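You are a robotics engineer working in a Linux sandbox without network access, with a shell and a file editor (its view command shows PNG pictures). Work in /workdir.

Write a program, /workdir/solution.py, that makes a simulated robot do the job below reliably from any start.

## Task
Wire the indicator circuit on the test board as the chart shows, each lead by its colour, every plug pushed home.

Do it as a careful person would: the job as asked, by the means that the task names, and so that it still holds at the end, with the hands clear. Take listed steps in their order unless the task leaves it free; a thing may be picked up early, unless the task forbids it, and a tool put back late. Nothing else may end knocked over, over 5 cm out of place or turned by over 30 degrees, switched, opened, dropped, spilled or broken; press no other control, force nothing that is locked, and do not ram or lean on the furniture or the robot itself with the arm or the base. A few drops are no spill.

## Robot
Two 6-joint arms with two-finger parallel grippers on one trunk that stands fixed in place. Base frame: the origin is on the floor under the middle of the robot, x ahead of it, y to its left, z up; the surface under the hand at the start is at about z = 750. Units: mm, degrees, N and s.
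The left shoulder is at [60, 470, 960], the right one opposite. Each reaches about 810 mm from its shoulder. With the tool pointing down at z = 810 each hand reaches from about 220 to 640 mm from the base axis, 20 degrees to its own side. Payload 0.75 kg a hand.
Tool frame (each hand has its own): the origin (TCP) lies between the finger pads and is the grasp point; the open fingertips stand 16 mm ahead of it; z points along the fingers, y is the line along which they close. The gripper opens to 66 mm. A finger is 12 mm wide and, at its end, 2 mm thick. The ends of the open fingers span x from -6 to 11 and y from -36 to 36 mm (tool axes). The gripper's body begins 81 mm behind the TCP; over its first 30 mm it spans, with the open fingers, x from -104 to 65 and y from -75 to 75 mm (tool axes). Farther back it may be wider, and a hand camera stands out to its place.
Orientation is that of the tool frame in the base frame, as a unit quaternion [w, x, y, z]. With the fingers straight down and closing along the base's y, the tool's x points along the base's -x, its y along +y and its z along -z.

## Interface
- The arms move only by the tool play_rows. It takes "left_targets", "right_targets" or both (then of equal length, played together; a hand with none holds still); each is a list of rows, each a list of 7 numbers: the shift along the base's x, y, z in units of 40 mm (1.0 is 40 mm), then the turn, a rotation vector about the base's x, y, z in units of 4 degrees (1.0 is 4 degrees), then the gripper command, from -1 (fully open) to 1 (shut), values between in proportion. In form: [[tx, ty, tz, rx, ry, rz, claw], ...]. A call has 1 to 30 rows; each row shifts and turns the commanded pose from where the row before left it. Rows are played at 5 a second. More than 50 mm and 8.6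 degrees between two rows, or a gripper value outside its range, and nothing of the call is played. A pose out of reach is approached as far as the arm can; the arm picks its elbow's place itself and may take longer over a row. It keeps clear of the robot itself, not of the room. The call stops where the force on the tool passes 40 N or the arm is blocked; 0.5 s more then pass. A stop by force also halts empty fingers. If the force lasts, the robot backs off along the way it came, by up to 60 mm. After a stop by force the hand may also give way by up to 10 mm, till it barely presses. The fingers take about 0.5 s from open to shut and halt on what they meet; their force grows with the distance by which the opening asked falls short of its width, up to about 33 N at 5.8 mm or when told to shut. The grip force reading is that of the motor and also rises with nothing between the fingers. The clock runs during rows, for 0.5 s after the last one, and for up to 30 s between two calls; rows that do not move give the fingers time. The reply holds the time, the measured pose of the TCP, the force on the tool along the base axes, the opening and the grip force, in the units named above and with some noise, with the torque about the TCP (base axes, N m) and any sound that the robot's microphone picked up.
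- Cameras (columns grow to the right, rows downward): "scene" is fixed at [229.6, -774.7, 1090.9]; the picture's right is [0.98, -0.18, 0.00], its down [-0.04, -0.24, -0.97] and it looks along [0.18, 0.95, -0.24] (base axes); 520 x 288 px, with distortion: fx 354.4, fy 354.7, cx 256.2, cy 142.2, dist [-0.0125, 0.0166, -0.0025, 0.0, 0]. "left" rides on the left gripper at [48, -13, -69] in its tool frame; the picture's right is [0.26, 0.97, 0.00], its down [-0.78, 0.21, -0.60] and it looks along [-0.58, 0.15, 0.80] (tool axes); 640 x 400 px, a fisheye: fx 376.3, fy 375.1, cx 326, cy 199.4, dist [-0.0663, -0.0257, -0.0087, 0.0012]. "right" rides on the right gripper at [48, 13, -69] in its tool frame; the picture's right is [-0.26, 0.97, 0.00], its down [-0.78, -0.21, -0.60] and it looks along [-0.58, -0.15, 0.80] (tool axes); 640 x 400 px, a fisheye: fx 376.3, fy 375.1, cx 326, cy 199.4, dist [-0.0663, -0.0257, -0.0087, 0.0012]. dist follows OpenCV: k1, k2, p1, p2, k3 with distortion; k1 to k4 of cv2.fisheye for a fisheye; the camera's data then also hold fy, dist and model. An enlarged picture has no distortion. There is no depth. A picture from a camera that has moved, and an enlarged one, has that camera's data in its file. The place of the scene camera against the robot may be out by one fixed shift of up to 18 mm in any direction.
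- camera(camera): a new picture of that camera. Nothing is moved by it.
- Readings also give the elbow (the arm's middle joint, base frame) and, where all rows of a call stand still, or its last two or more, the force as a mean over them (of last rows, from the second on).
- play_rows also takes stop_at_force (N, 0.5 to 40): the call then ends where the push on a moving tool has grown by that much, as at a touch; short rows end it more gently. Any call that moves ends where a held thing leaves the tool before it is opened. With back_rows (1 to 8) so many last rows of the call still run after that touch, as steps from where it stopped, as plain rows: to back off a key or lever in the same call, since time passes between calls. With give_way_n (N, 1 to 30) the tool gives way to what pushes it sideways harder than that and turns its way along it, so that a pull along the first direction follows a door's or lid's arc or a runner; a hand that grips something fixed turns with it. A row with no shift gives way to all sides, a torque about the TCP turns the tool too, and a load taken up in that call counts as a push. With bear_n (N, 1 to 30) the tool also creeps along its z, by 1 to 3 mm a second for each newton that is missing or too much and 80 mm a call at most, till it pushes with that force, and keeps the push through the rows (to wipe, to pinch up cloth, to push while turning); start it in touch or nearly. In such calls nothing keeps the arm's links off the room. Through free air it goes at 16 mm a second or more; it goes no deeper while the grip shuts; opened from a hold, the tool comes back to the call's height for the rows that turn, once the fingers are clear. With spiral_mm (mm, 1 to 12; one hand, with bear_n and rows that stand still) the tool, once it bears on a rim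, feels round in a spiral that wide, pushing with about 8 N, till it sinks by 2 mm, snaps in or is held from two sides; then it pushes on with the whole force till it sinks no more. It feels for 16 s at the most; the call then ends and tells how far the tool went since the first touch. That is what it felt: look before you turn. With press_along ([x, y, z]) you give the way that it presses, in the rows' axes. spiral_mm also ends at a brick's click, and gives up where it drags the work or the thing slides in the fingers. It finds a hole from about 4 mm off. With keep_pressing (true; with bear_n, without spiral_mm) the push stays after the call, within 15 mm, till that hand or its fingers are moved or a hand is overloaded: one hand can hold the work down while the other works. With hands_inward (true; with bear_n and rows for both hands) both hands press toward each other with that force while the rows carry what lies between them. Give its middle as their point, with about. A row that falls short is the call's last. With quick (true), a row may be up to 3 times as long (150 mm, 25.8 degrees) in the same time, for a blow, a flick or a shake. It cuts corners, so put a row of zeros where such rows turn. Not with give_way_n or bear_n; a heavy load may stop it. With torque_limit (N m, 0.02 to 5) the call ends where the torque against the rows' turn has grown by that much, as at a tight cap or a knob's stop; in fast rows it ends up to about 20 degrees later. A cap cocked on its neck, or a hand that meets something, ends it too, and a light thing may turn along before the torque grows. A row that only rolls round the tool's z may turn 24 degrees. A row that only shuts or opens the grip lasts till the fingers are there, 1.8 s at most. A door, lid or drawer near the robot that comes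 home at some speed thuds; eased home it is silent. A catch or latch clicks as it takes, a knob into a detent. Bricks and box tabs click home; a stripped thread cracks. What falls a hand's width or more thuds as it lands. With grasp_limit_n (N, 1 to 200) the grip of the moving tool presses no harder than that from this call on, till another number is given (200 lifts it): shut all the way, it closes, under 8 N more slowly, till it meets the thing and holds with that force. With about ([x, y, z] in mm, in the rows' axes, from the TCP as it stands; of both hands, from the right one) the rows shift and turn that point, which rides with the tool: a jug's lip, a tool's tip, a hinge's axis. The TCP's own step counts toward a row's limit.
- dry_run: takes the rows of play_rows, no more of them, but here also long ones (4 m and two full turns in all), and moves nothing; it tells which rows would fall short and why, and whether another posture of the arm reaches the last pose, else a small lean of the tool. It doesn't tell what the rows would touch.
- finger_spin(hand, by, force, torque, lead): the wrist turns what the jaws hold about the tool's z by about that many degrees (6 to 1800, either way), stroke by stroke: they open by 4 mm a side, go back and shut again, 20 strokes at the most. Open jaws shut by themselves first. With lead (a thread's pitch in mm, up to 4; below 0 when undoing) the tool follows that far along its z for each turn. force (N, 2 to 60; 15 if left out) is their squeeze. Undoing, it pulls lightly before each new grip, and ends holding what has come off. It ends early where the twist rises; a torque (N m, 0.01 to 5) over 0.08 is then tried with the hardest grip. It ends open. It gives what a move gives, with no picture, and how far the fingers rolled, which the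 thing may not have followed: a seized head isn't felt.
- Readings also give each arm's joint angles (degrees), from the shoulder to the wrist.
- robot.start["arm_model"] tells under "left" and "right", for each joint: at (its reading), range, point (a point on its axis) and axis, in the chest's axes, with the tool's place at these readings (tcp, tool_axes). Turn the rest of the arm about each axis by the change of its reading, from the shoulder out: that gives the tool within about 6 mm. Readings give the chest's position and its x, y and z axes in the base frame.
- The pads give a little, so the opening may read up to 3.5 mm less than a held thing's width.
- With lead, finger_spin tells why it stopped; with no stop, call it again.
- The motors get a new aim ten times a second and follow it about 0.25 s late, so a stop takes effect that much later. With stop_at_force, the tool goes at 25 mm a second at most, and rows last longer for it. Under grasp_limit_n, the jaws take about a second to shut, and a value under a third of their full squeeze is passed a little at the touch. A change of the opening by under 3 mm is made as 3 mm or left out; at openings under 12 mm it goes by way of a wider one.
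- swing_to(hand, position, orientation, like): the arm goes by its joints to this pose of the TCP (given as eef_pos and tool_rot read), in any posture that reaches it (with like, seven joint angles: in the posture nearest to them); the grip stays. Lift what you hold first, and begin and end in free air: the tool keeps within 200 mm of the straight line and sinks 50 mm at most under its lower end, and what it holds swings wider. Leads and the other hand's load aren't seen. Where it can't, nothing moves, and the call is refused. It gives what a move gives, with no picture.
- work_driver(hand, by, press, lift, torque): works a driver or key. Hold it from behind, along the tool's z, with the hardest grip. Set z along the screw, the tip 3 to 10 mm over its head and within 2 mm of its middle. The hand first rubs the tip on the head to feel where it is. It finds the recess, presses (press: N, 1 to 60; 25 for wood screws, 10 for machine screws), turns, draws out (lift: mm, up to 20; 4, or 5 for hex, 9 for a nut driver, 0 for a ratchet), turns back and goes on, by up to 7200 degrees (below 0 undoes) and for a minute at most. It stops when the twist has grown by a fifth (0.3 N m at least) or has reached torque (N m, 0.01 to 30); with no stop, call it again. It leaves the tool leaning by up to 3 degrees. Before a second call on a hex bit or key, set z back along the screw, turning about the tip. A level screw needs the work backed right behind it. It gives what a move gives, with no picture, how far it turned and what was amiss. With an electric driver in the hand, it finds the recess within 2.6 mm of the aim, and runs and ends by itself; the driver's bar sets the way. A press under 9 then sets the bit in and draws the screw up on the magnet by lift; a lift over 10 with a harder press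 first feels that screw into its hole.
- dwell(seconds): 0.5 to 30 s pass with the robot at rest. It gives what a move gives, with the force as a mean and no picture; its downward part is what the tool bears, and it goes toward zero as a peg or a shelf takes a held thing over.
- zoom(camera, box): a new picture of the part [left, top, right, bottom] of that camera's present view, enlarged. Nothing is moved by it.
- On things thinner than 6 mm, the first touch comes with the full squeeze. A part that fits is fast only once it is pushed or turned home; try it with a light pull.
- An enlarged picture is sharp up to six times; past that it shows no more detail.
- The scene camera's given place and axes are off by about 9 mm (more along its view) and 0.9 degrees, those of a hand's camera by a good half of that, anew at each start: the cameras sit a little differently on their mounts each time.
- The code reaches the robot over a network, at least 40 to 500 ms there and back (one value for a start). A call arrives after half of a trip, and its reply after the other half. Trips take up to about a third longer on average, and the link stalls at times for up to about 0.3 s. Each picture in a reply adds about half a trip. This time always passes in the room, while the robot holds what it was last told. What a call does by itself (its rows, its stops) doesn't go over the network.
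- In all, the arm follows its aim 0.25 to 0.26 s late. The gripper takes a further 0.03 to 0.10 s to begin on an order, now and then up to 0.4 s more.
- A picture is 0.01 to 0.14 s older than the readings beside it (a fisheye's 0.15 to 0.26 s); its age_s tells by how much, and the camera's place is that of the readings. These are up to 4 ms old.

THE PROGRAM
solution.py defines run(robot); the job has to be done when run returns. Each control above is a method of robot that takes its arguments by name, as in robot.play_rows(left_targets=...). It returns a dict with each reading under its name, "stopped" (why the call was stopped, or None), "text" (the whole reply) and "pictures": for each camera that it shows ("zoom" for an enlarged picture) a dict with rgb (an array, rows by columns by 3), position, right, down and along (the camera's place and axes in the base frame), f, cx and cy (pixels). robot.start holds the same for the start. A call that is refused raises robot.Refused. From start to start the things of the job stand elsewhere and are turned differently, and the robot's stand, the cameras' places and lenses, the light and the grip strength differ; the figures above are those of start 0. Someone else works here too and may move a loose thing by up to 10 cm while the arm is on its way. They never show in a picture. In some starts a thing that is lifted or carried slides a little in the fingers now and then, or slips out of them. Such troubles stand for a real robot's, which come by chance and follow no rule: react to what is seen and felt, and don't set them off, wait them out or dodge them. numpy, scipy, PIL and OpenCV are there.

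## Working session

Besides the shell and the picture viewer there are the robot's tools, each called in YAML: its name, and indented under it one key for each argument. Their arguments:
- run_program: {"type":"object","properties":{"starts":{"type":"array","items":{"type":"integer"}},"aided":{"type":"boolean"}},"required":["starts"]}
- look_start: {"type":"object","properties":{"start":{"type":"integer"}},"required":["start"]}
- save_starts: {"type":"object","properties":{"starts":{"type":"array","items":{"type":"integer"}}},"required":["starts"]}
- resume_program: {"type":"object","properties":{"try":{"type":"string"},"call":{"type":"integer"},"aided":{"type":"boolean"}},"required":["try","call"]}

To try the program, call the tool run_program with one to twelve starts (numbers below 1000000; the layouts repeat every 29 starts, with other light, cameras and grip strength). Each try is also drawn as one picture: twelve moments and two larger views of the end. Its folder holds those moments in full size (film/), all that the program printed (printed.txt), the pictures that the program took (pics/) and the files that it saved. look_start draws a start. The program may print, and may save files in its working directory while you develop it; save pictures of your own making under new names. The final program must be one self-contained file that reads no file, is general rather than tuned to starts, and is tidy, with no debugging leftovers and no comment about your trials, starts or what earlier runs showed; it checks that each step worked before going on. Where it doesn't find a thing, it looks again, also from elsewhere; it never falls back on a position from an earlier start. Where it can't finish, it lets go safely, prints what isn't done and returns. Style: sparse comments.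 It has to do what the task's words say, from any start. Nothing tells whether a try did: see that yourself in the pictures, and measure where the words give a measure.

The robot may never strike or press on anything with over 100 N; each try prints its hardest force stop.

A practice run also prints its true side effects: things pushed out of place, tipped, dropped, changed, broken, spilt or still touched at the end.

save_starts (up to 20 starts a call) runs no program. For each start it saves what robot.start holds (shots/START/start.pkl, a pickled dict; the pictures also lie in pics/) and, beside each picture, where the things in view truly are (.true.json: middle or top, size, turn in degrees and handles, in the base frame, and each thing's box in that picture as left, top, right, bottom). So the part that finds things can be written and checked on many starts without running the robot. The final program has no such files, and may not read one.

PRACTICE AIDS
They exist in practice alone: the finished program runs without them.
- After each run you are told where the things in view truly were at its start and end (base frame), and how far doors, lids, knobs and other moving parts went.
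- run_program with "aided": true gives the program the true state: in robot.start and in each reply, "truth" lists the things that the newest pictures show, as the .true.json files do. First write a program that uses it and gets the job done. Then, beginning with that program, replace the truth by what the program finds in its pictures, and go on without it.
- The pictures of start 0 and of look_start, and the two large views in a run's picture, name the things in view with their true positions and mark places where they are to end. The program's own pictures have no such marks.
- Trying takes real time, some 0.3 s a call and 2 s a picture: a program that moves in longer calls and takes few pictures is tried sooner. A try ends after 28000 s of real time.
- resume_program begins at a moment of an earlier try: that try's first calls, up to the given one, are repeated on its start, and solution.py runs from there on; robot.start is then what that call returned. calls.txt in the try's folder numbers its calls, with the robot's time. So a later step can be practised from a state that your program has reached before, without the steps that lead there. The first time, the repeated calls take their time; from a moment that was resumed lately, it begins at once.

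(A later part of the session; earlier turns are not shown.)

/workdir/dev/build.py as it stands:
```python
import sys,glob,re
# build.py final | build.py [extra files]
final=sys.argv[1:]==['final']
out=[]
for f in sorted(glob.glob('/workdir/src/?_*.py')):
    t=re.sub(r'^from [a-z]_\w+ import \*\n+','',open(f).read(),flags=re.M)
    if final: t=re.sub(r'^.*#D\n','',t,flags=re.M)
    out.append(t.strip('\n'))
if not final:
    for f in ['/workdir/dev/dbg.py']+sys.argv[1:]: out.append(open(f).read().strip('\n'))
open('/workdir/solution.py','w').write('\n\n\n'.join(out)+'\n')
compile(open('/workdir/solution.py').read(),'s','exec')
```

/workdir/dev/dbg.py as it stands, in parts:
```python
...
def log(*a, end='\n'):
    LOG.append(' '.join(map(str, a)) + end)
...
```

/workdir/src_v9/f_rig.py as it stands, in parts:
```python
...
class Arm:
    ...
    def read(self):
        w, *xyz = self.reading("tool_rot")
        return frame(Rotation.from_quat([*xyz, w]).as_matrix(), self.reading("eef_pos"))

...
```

```bash
cd /workdir && python3 - <<'EOF'
import re,glob,numpy as np
def nums(s): return np.array(re.split(r'[ ,]+',s.strip()),float)
for pat in ('runs/04[467]_start*/log.txt','runs/056_start*/log.txt'):
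    out={True:[],False:[]}
    for f in glob.glob(pat):
        L=open(f).read().split('\n')
        for i,l in enumerate(L):
            if l.startswith('held'):
                n=[x for x in L[i+1:i+3] if re.match(r'\d+ c\d+ tip',x)]
                if n and not L[i+1].startswith('=='):
                    reg=not (L[i-1].startswith('down') or L[i-1].startswith('eased'))
                    a=nums(re.findall(r'\[([^\]]*)\]',l)[0])[2]; b=90-float(re.search(r'load \[[^\]]*\] ([\d.]+)',n[0]).group(1))
                    out[reg].append((a,b))
    print(pat)
    for k,v in out.items():
        v=np.array(v); print(' regripped' if k else ' direct',len(v),'held',np.percentile(v[:,0],[5,50,95]).round(1),'later',np.percentile(v[:,1],[0,5,50,95]).round(1),'change',np.percentile(v[:,1]-v[:,0],[0,5,25,50,95]).round(1))
    print(sorted((round(a),round(b)) for a,b in out[True]))
EOF
```

```text
runs/04[467]_start*/log.txt
 regripped 54 held [29.4 35.  42.9] later [20.  26.3 34.1 42.4] change [-12.9  -5.3  -1.5  -0.3   1.1]
 direct 236 held [31.5 36.3 39.7] later [27.5 30.6 36.  39. ] change [-9.3 -3.7 -1.  -0.2  1.5]
[(25, 20), (29, 29), (29, 29), (29, 30), (30, 26), (30, 29), (30, 30), (30, 33), (31, 26), (31, 30), (31, 30), (31, 31), (31, 31), (31, 32), (32, 30), (32, 31), (32, 32), (32, 33), (33, 30), (33, 33), (33, 33), (34, 30), (34, 34), (34, 34), (34, 35), (35, 35), (35, 35), (35, 36), (36, 31), (36, 32), (36, 34), (36, 36), (36, 36), (36, 36), (36, 37), (36, 37), (37, 37), (37, 37), (37, 37), (38, 26), (38, 33), (38, 36), (38, 38), (38, 38), (38, 39), (40, 34), (40, 39), (41, 41), (43, 36), (43, 42), (43, 42), (43, 43), (44, 43), (46, 49)]
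runs/056_start*/log.txt
 regripped 13 held [30.2 34.5 45.9] later [22.4 22.5 33.8 45.7] change [-10.9  -9.4  -5.7  -0.4   1.1]
 direct 55 held [33.5 36.7 39. ] later [27.5 31.5 36.5 39. ] change [-4.9 -3.8 -1.4 -0.2  1.9]
[(29, 23), (31, 23), (32, 26), (33, 22), (33, 34), (34, 34), (34, 35), (35, 31), (36, 29), (37, 38), (39, 40), (43, 42), (51, 51)]
```

```bash
cd /workdir && cp -r src src_v10 && python3 dev/build.py final && python3 dev/lint.py; cp solution.py final_v10.py; diff final_v9.py solution.py; awk 'length>120' solution.py | wc -l
```

```text
unused top ['run']
unused attrs set()
undefined joined {'parts'}
1403,1405c1403,1407
<     """From just over a lying plug: down to the table, shut, up a little, and a look at the grip."""
<     sag = arm.sag()
<     touch_down(arm, PAD, plug.at(HOLD), plug.centre[2] - 4)
---
>     """From just over a lying plug: down to the table, ease off it, shut, up a little, and a look at the grip."""
>     sag, floor = arm.sag(), plug.centre[2] - 4
>     touch_down(arm, PAD, plug.at(HOLD), floor)
>     if arm.at(PAD)[2] > floor:
>         arm.bear(PAD, sag, force=-4 * UP)
0
```

run_program:
  starts: [301,304,307,310,312,315,318,319,322,325,327,331]
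  aided: false

```text
start 301: the program ran to its end; ended at 933 s after 580 calls; force stops 0; side effects: none; picture: runs/057_start301/film.png
truly, at the start (base frame, mm): red lead middle [459.0, 13.0, 754.0]; red plug middle [454.0, 192.0, 756.0], turned 6.0 degrees; red plug middle [450.0, -165.0, 756.0], turned -6.0 degrees; yellow lead middle [280.0, 51.0, 753.0]; yellow plug middle [259.0, 230.0, 756.0], turned 9.0 degrees; yellow plug middle [272.0, -128.0, 756.0], turned -6.0 degrees; blue lead middle [432.0, 71.0, 753.0]; blue plug middle [415.0, 250.0, 756.0], turned 8.0 degrees; blue plug middle [420.0, -108.0, 756.0], turned -8.0 degrees; green lead middle [330.0, -8.0, 753.0]; green plug middle [314.0, 171.0, 756.0], turned 10.0 degrees; green plug middle [318.0, -187.0, 756.0], turned -6.0 degrees
truly, at the end (base frame, mm): red lead middle [528.0, 106.0, 881.0]; red plug middle [523.0, 212.0, 804.0], turned 70.0 degrees; red plug middle [523.0, -12.0, 804.0], turned 15.0 degrees; yellow lead middle [514.0, -113.0, 893.0]; yellow plug middle [523.0, -60.0, 804.0], turned -29.0 degrees; yellow plug middle [523.0, -124.0, 804.0], turned -29.0 degrees; blue lead middle [525.0, -36.0, 870.0]; blue plug middle [523.0, 100.0, 804.0], turned -16.0 degrees; blue plug middle [523.0, -172.0, 804.0], turned -48.0 degrees; green lead middle [519.0, 157.0, 839.0]; green plug middle [523.0, 52.0, 804.0], turned -2.0 degrees; green plug middle [523.0, 164.0, 804.0], turned -3.0 degrees

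start 304: the program ran to its end; ended at 908 s after 545 calls; force stops 0; side effects: none; picture: runs/057_start304/film.png
truly, at the start (base frame, mm): red lead middle [415.0, 145.0, 753.0]; red plug middle [403.0, 324.0, 756.0], turned 8.0 degrees; red plug middle [397.0, -34.0, 756.0], turned -8.0 degrees; yellow lead middle [293.0, 116.0, 753.0]; yellow plug middle [295.0, 296.0, 756.0], turned 2.0 degrees; yellow plug middle [263.0, -61.0, 756.0], turned -13.0 degrees; blue lead middle [450.0, 155.0, 753.0]; blue plug middle [450.0, 334.0, 756.0], turned 11.0 degrees; blue plug middle [455.0, -24.0, 756.0], turned -11.0 degrees; green lead middle [345.0, 43.0, 753.0]; green plug middle [331.0, 222.0, 756.0], turned 9.0 degrees; green plug middle [330.0, -136.0, 756.0], turned -7.0 degrees
truly, at the end (base frame, mm): red lead middle [531.0, 156.0, 883.0]; red plug middle [523.0, 262.0, 804.0], turned 71.0 degrees; red plug middle [523.0, 38.0, 804.0], turned -15.0 degrees; yellow lead middle [501.0, -59.0, 889.0]; yellow plug middle [523.0, -10.0, 804.0], turned -14.0 degrees; yellow plug middle [523.0, -74.0, 804.0], turned -41.0 degrees; blue lead middle [527.0, 17.0, 859.0]; blue plug middle [523.0, 150.0, 804.0], turned -15.0 degrees; blue plug middle [523.0, -122.0, 804.0], turned -58.0 degrees; green lead middle [521.0, 177.0, 894.0]; green plug middle [523.0, 214.0, 804.0], turned 17.0 degrees; green plug middle [523.0, 102.0, 804.0], turned -13.0 degrees

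start 307: the program ran to its end; ended at 993 s after 539 calls; force stops 0; side effects: none; picture: runs/057_start307/film.png
truly, at the start (base frame, mm): red lead middle [420.0, 51.0, 753.0]; red plug middle [389.0, 237.0, 756.0], turned 0.0 degrees; red plug middle [386.0, -121.0, 756.0], turned -8.0 degrees; yellow lead middle [281.0, -43.0, 753.0]; yellow plug middle [268.0, 136.0, 756.0], turned 7.0 degrees; yellow plug middle [265.0, -221.0, 756.0], turned -9.0 degrees; blue lead middle [399.0, -55.0, 753.0]; blue plug middle [378.0, 124.0, 756.0], turned 10.0 degrees; blue plug middle [391.0, -234.0, 756.0], turned -7.0 degrees; green lead middle [462.0, -39.0, 753.0]; green plug middle [427.0, 135.0, 756.0], turned 33.0 degrees; green plug middle [470.0, -220.0, 756.0], turned 2.0 degrees
truly, at the end (base frame, mm): red lead middle [545.0, -17.0, 886.0]; red plug middle [523.0, 112.0, 804.0], turned -17.0 degrees; red plug middle [523.0, -112.0, 804.0], turned 1.0 degrees; yellow lead middle [520.0, -215.0, 893.0]; yellow plug middle [523.0, -160.0, 804.0], turned 4.0 degrees; yellow plug middle [523.0, -224.0, 804.0], turned -27.0 degrees; blue lead middle [528.0, -137.0, 870.0]; blue plug middle [523.0, 0.0, 804.0], turned 3.0 degrees; blue plug middle [523.0, -272.0, 804.0], turned -42.0 degrees; green lead middle [553.0, 18.0, 885.0]; green plug middle [523.0, 64.0, 804.0], turned -51.0 degrees; green plug middle [523.0, -48.0, 804.0], turned 6.0 degrees

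start 310: the program ran to its end; ended at 1004 s after 569 calls; force stops 0; side effects: none; picture: runs/057_start310/film.png
truly, at the start (base frame, mm): red lead middle [427.0, 56.0, 754.0]; red plug middle [416.0, 234.0, 756.0], turned 2.0 degrees; red plug middle [403.0, -120.0, 756.0], turned -6.0 degrees; yellow lead middle [296.0, -77.0, 753.0]; yellow plug middle [269.0, 101.0, 756.0], turned 11.0 degrees; yellow plug middle [293.0, -256.0, 756.0], turned -4.0 degrees; blue lead middle [428.0, 12.0, 753.0]; blue plug middle [361.0, 177.0, 756.0], turned 20.0 degrees; blue plug middle [460.0, -164.0, 756.0], turned 10.0 degrees; green lead middle [343.0, -38.0, 753.0]; green plug middle [307.0, 138.0, 756.0], turned 16.0 degrees; green plug middle [350.0, -217.0, 756.0], turned 0.0 degrees
truly, at the end (base frame, mm): red lead middle [523.0, 59.0, 885.0]; red plug middle [523.0, 162.0, 804.0], turned 52.0 degrees; red plug middle [523.0, -62.0, 804.0], turned 20.0 degrees; yellow lead middle [529.0, -170.0, 890.0]; yellow plug middle [523.0, -110.0, 804.0], turned 1.0 degrees; yellow plug middle [523.0, -174.0, 804.0], turned -17.0 degrees; blue lead middle [521.0, -89.0, 868.0]; blue plug middle [523.0, -222.0, 804.0], turned -145.0 degrees; blue plug middle [523.0, 50.0, 804.0], turned -13.0 degrees; green lead middle [520.0, 75.0, 892.0]; green plug middle [523.0, 114.0, 804.0], turned 59.0 degrees; green plug middle [523.0, 2.0, 804.0], turned 6.0 degrees
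truly, parts that move: rear wheel turns from 0 (shut) to 360 (open) degrees: 0 at the start, 0 to 0 on the way, 0 at the end

start 312: the program ran to its end; ended at 1237 s after 730 calls; force stops 0; side effects: none; picture: runs/057_start312/film.png
truly, at the start (base frame, mm): red lead middle [452.0, -29.0, 754.0]; red plug middle [512.0, 137.0, 756.0], turned -15.0 degrees; red plug middle [403.0, -204.0, 756.0], turned -27.0 degrees; yellow lead middle [337.0, -91.0, 753.0]; yellow plug middle [364.0, 87.0, 756.0], turned -6.0 degrees; yellow plug middle [281.0, -261.0, 756.0], turned -22.0 degrees; blue lead middle [460.0, -43.0, 753.0]; blue plug middle [470.0, 137.0, 756.0], turned 1.0 degrees; blue plug middle [467.0, -221.0, 756.0], turned -7.0 degrees; green lead middle [390.0, -19.0, 753.0]; green plug middle [407.0, 160.0, 756.0], turned -1.0 degrees; green plug middle [345.0, -193.0, 756.0], turned -17.0 degrees
truly, at the end (base frame, mm): red lead middle [512.0, -64.0, 883.0]; red plug middle [523.0, 62.0, 804.0], turned -9.0 degrees; red plug middle [523.0, -162.0, 804.0], turned -143.0 degrees; yellow lead middle [523.0, -266.0, 893.0]; yellow plug middle [523.0, -210.0, 804.0], turned 11.0 degrees; yellow plug middle [523.0, -274.0, 804.0], turned -29.0 degrees; blue lead middle [509.0, -185.0, 872.0]; blue plug middle [523.0, -50.0, 804.0], turned -12.0 degrees; blue plug middle [523.0, -322.0, 804.0], turned -136.0 degrees; green lead middle [516.0, -76.0, 874.0]; green plug middle [523.0, 14.0, 804.0], turned -7.0 degrees; green plug middle [523.0, -98.0, 804.0], turned -77.0 degrees; rear wheel middle [646.0, 529.0, 1072.0], turned to 0.0 degrees (shut 0.0, open 360.0)
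truly, parts that move: rear wheel turns from 0 (shut) to 360 (open) degrees: 0 at the start, 0 to 0 on the way, 0 at the end

start 315: the program ran to its end; ended at 1029 s after 570 calls; force stops 0; side effects: none; picture: runs/057_start315/film.png
truly, at the start (base frame, mm): red lead middle [447.0, -50.0, 753.0]; red plug middle [456.0, 129.0, 756.0], turned 2.0 degrees; red plug middle [449.0, -229.0, 756.0], turned -6.0 degrees; yellow lead middle [293.0, 13.0, 753.0]; yellow plug middle [264.0, 191.0, 756.0], turned 12.0 degrees; yellow plug middle [293.0, -166.0, 756.0], turned -4.0 degrees; blue lead middle [426.0, 58.0, 753.0]; blue plug middle [362.0, 226.0, 756.0], turned 24.0 degrees; blue plug middle [462.0, -118.0, 756.0], turned 2.0 degrees; green lead middle [369.0, -51.0, 753.0]; green plug middle [349.0, 127.0, 756.0], turned 11.0 degrees; green plug middle [360.0, -231.0, 756.0], turned -5.0 degrees
truly, at the end (base frame, mm): red lead middle [539.0, 52.0, 879.0]; red plug middle [523.0, 162.0, 804.0], turned 176.0 degrees; red plug middle [523.0, -62.0, 804.0], turned 17.0 degrees; yellow lead middle [512.0, -118.0, 893.0]; yellow plug middle [523.0, -110.0, 804.0], turned 75.0 degrees; yellow plug middle [523.0, -174.0, 804.0], turned 5.0 degrees; blue lead middle [529.0, -85.0, 867.0]; blue plug middle [523.0, 50.0, 804.0], turned 105.0 degrees; blue plug middle [523.0, -222.0, 804.0], turned 14.0 degrees; green lead middle [521.0, 88.0, 890.0]; green plug middle [523.0, 114.0, 804.0], turned -1.0 degrees; green plug middle [523.0, 2.0, 804.0], turned 20.0 degrees

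start 318: the program ran to its end; ended at 963 s after 607 calls; force stops 0; side effects: none; picture: runs/057_start318/film.png
truly, at the start (base frame, mm): red lead middle [411.0, 0.0, 753.0]; red plug middle [443.0, 176.0, 756.0], turned -2.0 degrees; red plug middle [390.0, -178.0, 756.0], turned -7.0 degrees; yellow lead middle [422.0, -101.0, 753.0]; yellow plug middle [457.0, 73.0, 756.0], turned -8.0 degrees; yellow plug middle [360.0, -269.0, 756.0], turned -18.0 degrees; blue lead middle [425.0, -98.0, 754.0]; blue plug middle [387.0, 79.0, 756.0], turned -179.0 degrees; blue plug middle [435.0, -278.0, 756.0], turned -174.0 degrees; green lead middle [334.0, -50.0, 753.0]; green plug middle [318.0, 128.0, 756.0], turned 9.0 degrees; green plug middle [320.0, -230.0, 756.0], turned -7.0 degrees
truly, at the end (base frame, mm): red lead middle [533.0, -7.0, 878.0]; red plug middle [523.0, 112.0, 804.0], turned -15.0 degrees; red plug middle [523.0, -112.0, 804.0], turned -89.0 degrees; yellow lead middle [519.0, -219.0, 887.0]; yellow plug middle [523.0, -160.0, 804.0], turned 16.0 degrees; yellow plug middle [523.0, -224.0, 804.0], turned -17.0 degrees; blue lead middle [530.0, -137.0, 865.0]; blue plug middle [523.0, 0.0, 804.0], turned 1.0 degrees; blue plug middle [523.0, -272.0, 804.0], turned -36.0 degrees; green lead middle [501.0, 21.0, 893.0]; green plug middle [523.0, 64.0, 804.0], turned 112.0 degrees; green plug middle [523.0, -48.0, 804.0], turned 6.0 degrees
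truly, parts that move: rear wheel turns from 0 (shut) to 360 (open) degrees: 0 at the start, 0 to 0 on the way, 0 at the end

start 319: the program ran to its end; ended at 906 s after 550 calls; force stops 0; side effects: none; picture: runs/057_start319/film.png
truly, at the start (base frame, mm): red lead middle [376.0, -19.0, 753.0]; red plug middle [369.0, 161.0, 756.0], turned 7.0 degrees; red plug middle [354.0, -197.0, 756.0], turned -10.0 degrees; yellow lead middle [274.0, -49.0, 753.0]; yellow plug middle [256.0, 130.0, 756.0], turned 8.0 degrees; yellow plug middle [262.0, -228.0, 756.0], turned -7.0 degrees; blue lead middle [423.0, 84.0, 753.0]; blue plug middle [377.0, 258.0, 756.0], turned 17.0 degrees; blue plug middle [440.0, -95.0, 756.0], turned 2.0 degrees; green lead middle [337.0, 10.0, 753.0]; green plug middle [336.0, 190.0, 756.0], turned 4.0 degrees; green plug middle [308.0, -167.0, 756.0], turned -11.0 degrees
truly, at the end (base frame, mm): red lead middle [522.0, 52.0, 885.0]; red plug middle [523.0, 162.0, 804.0], turned 71.0 degrees; red plug middle [523.0, -62.0, 804.0], turned 5.0 degrees; yellow lead middle [510.0, -193.0, 845.0]; yellow plug middle [523.0, -174.0, 804.0], turned 1.0 degrees; yellow plug middle [523.0, -110.0, 804.0], turned -20.0 degrees; blue lead middle [542.0, -81.0, 860.0]; blue plug middle [523.0, 50.0, 804.0], turned -16.0 degrees; blue plug middle [523.0, -222.0, 804.0], turned 38.0 degrees; green lead middle [513.0, 69.0, 895.0]; green plug middle [523.0, 114.0, 804.0], turned 51.0 degrees; green plug middle [523.0, 2.0, 804.0], turned 14.0 degrees

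start 322: the program ran to its end; ended at 1283 s after 597 calls; force stops 0; side effects: none; picture: runs/057_start322/film.png
truly, at the start (base frame, mm): red lead middle [416.0, 104.0, 754.0]; red plug middle [408.0, 281.0, 756.0], turned 1.0 degrees; red plug middle [392.0, -71.0, 757.0], turned 23.0 degrees; yellow lead middle [307.0, 114.0, 753.0]; yellow plug middle [298.0, 294.0, 756.0], turned 5.0 degrees; yellow plug middle [286.0, -64.0, 756.0], turned -10.0 degrees; blue lead middle [421.0, 69.0, 753.0]; blue plug middle [377.0, 241.0, 756.0], turned 11.0 degrees; blue plug middle [434.0, -108.0, 756.0], turned 5.0 degrees; green lead middle [394.0, -31.0, 753.0]; green plug middle [359.0, 141.0, 756.0], turned 14.0 degrees; green plug middle [373.0, -205.0, 756.0], turned -7.0 degrees
truly, at the end (base frame, mm): red lead middle [538.0, 106.0, 882.0]; red plug middle [523.0, 212.0, 804.0], turned 33.0 degrees; red plug middle [523.0, -12.0, 804.0], turned -3.0 degrees; yellow lead middle [549.0, -130.0, 863.0]; yellow plug middle [523.0, -60.0, 804.0], turned -29.0 degrees; yellow plug middle [523.0, -124.0, 804.0], turned 18.0 degrees; blue lead middle [539.0, -38.0, 865.0]; blue plug middle [523.0, 100.0, 804.0], turned 22.0 degrees; blue plug middle [523.0, -172.0, 804.0], turned -19.0 degrees; green lead middle [531.0, 132.0, 893.0]; green plug middle [523.0, 164.0, 804.0], turned -34.0 degrees; green plug middle [523.0, 52.0, 804.0], turned 16.0 degrees

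start 325: the program ran to its end; ended at 1188 s after 631 calls; force stops 0; side effects: none; picture: runs/057_start325/film.png
truly, at the start (base frame, mm): red lead middle [420.0, 60.0, 753.0]; red plug middle [411.0, 239.0, 756.0], turned 3.0 degrees; red plug middle [384.0, -109.0, 757.0], turned 136.0 degrees; yellow lead middle [296.0, -63.0, 753.0]; yellow plug middle [280.0, 116.0, 756.0], turned 8.0 degrees; yellow plug middle [283.0, -242.0, 756.0], turned -8.0 degrees; blue lead middle [425.0, -54.0, 756.0]; blue plug middle [427.0, 124.0, 756.0], turned -2.0 degrees; blue plug middle [384.0, -227.0, 756.0], turned -10.0 degrees; green lead middle [348.0, -64.0, 753.0]; green plug middle [332.0, 114.0, 756.0], turned 10.0 degrees; green plug middle [335.0, -243.0, 756.0], turned -7.0 degrees
truly, at the end (base frame, mm): red lead middle [526.0, 45.0, 882.0]; red plug middle [523.0, 162.0, 804.0], turned 176.0 degrees; red plug middle [523.0, -62.0, 804.0], turned 90.0 degrees; yellow lead middle [534.0, -171.0, 889.0]; yellow plug middle [523.0, -110.0, 804.0], turned 4.0 degrees; yellow plug middle [523.0, -174.0, 804.0], turned -26.0 degrees; blue lead middle [526.0, -88.0, 858.0]; blue plug middle [523.0, -222.0, 804.0], turned -144.0 degrees; blue plug middle [523.0, 50.0, 804.0], turned -148.0 degrees; green lead middle [540.0, 79.0, 892.0]; green plug middle [523.0, 114.0, 804.0], turned -4.0 degrees; green plug middle [523.0, 2.0, 804.0], turned 14.0 degrees

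start 327: the program ran to its end; ended at 1146 s after 544 calls; force stops 0; side effects: none; picture: runs/057_start327/film.png
truly, at the start (base frame, mm): red lead middle [457.0, 19.0, 755.0]; red plug middle [472.0, 199.0, 756.0], turned 179.0 degrees; red plug middle [473.0, -159.0, 756.0], turned -176.0 degrees; yellow lead middle [317.0, 96.0, 753.0]; yellow plug middle [334.0, 275.0, 756.0], turned -3.0 degrees; yellow plug middle [271.0, -77.0, 756.0], turned -18.0 degrees; blue lead middle [421.0, -21.0, 753.0]; blue plug middle [387.0, 156.0, 756.0], turned 178.0 degrees; blue plug middle [440.0, -199.0, 756.0], turned -169.0 degrees; green lead middle [407.0, -48.0, 753.0]; green plug middle [457.0, 125.0, 756.0], turned -11.0 degrees; green plug middle [329.0, -210.0, 756.0], turned -27.0 degrees
truly, at the end (base frame, mm): red lead middle [536.0, 61.0, 872.0]; red plug middle [523.0, 162.0, 804.0], turned 88.0 degrees; red plug middle [523.0, -62.0, 804.0], turned 19.0 degrees; yellow lead middle [501.0, -161.0, 888.0]; yellow plug middle [523.0, -110.0, 804.0], turned -43.0 degrees; yellow plug middle [523.0, -174.0, 804.0], turned -22.0 degrees; blue lead middle [529.0, -86.0, 869.0]; blue plug middle [523.0, 50.0, 804.0], turned -17.0 degrees; blue plug middle [523.0, -222.0, 804.0], turned -45.0 degrees; green lead middle [518.0, 42.0, 896.0]; green plug middle [523.0, 114.0, 804.0], turned -16.0 degrees; green plug middle [523.0, 2.0, 804.0], turned -66.0 degrees
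truly, parts that move: rear wheel turns from 0 (shut) to 360 (open) degrees: 0 at the start, 0 to 0 on the way, 0 at the end

start 331: the program ran to its end; ended at 780 s after 460 calls; force stops 0; side effects: none; picture: runs/057_start331/film.png
truly, at the start (base frame, mm): red lead middle [400.0, 21.0, 753.0]; red plug middle [383.0, 200.0, 756.0], turned 10.0 degrees; red plug middle [388.0, -158.0, 756.0], turned -6.0 degrees; yellow lead middle [275.0, -63.0, 753.0]; yellow plug middle [266.0, 116.0, 756.0], turned 5.0 degrees; yellow plug middle [254.0, -241.0, 756.0], turned -10.0 degrees; blue lead middle [457.0, -29.0, 753.0]; blue plug middle [438.0, 150.0, 756.0], turned 8.0 degrees; blue plug middle [446.0, -208.0, 756.0], turned -7.0 degrees; green lead middle [319.0, -77.0, 753.0]; green plug middle [315.0, 102.0, 756.0], turned 5.0 degrees; green plug middle [293.0, -255.0, 756.0], turned -10.0 degrees
truly, at the end (base frame, mm): red lead middle [524.0, 54.0, 885.0]; red plug middle [523.0, 162.0, 804.0], turned 54.0 degrees; red plug middle [523.0, -62.0, 804.0], turned 17.0 degrees; yellow lead middle [506.0, -193.0, 848.0]; yellow plug middle [523.0, -174.0, 804.0], turned 15.0 degrees; yellow plug middle [523.0, -110.0, 804.0], turned -33.0 degrees; blue lead middle [533.0, -87.0, 868.0]; blue plug middle [523.0, 50.0, 804.0], turned -18.0 degrees; blue plug middle [523.0, -222.0, 804.0], turned -55.0 degrees; green lead middle [525.0, 86.0, 889.0]; green plug middle [523.0, 114.0, 804.0], turned 2.0 degrees; green plug middle [523.0, 2.0, 804.0], turned 17.0 degrees
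```

View /workdir/runs/057_start327/film/11_1146s.png

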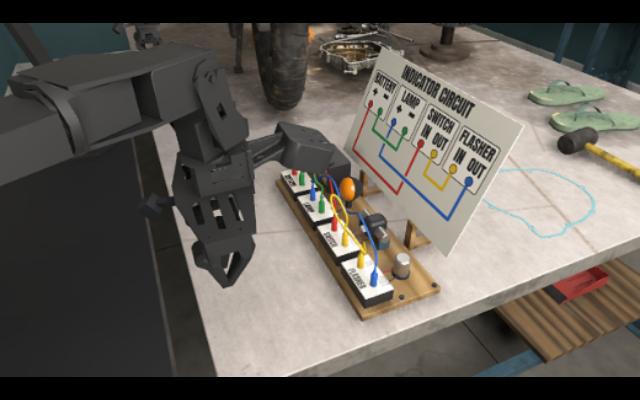

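```bash
cd /workdir && cmp solution.py runs/057_start327/solution.py && cmp solution.py final_v10.py && echo same; cat runs/057_start*/printed.txt | wc -c; ls runs/057_start327/film; grep -n 'DBG\|#D\|pickle\|truth\|imwrite' solution.py | wc -l
```

```text
same
0
00_0s.png
01_40s.png
02_82s.png
03_130s.png
04_199s.png
05_285s.png
06_358s.png
07_497s.png
08_689s.png
09_858s.png
10_1003s.png
11_1146s.png
0
```

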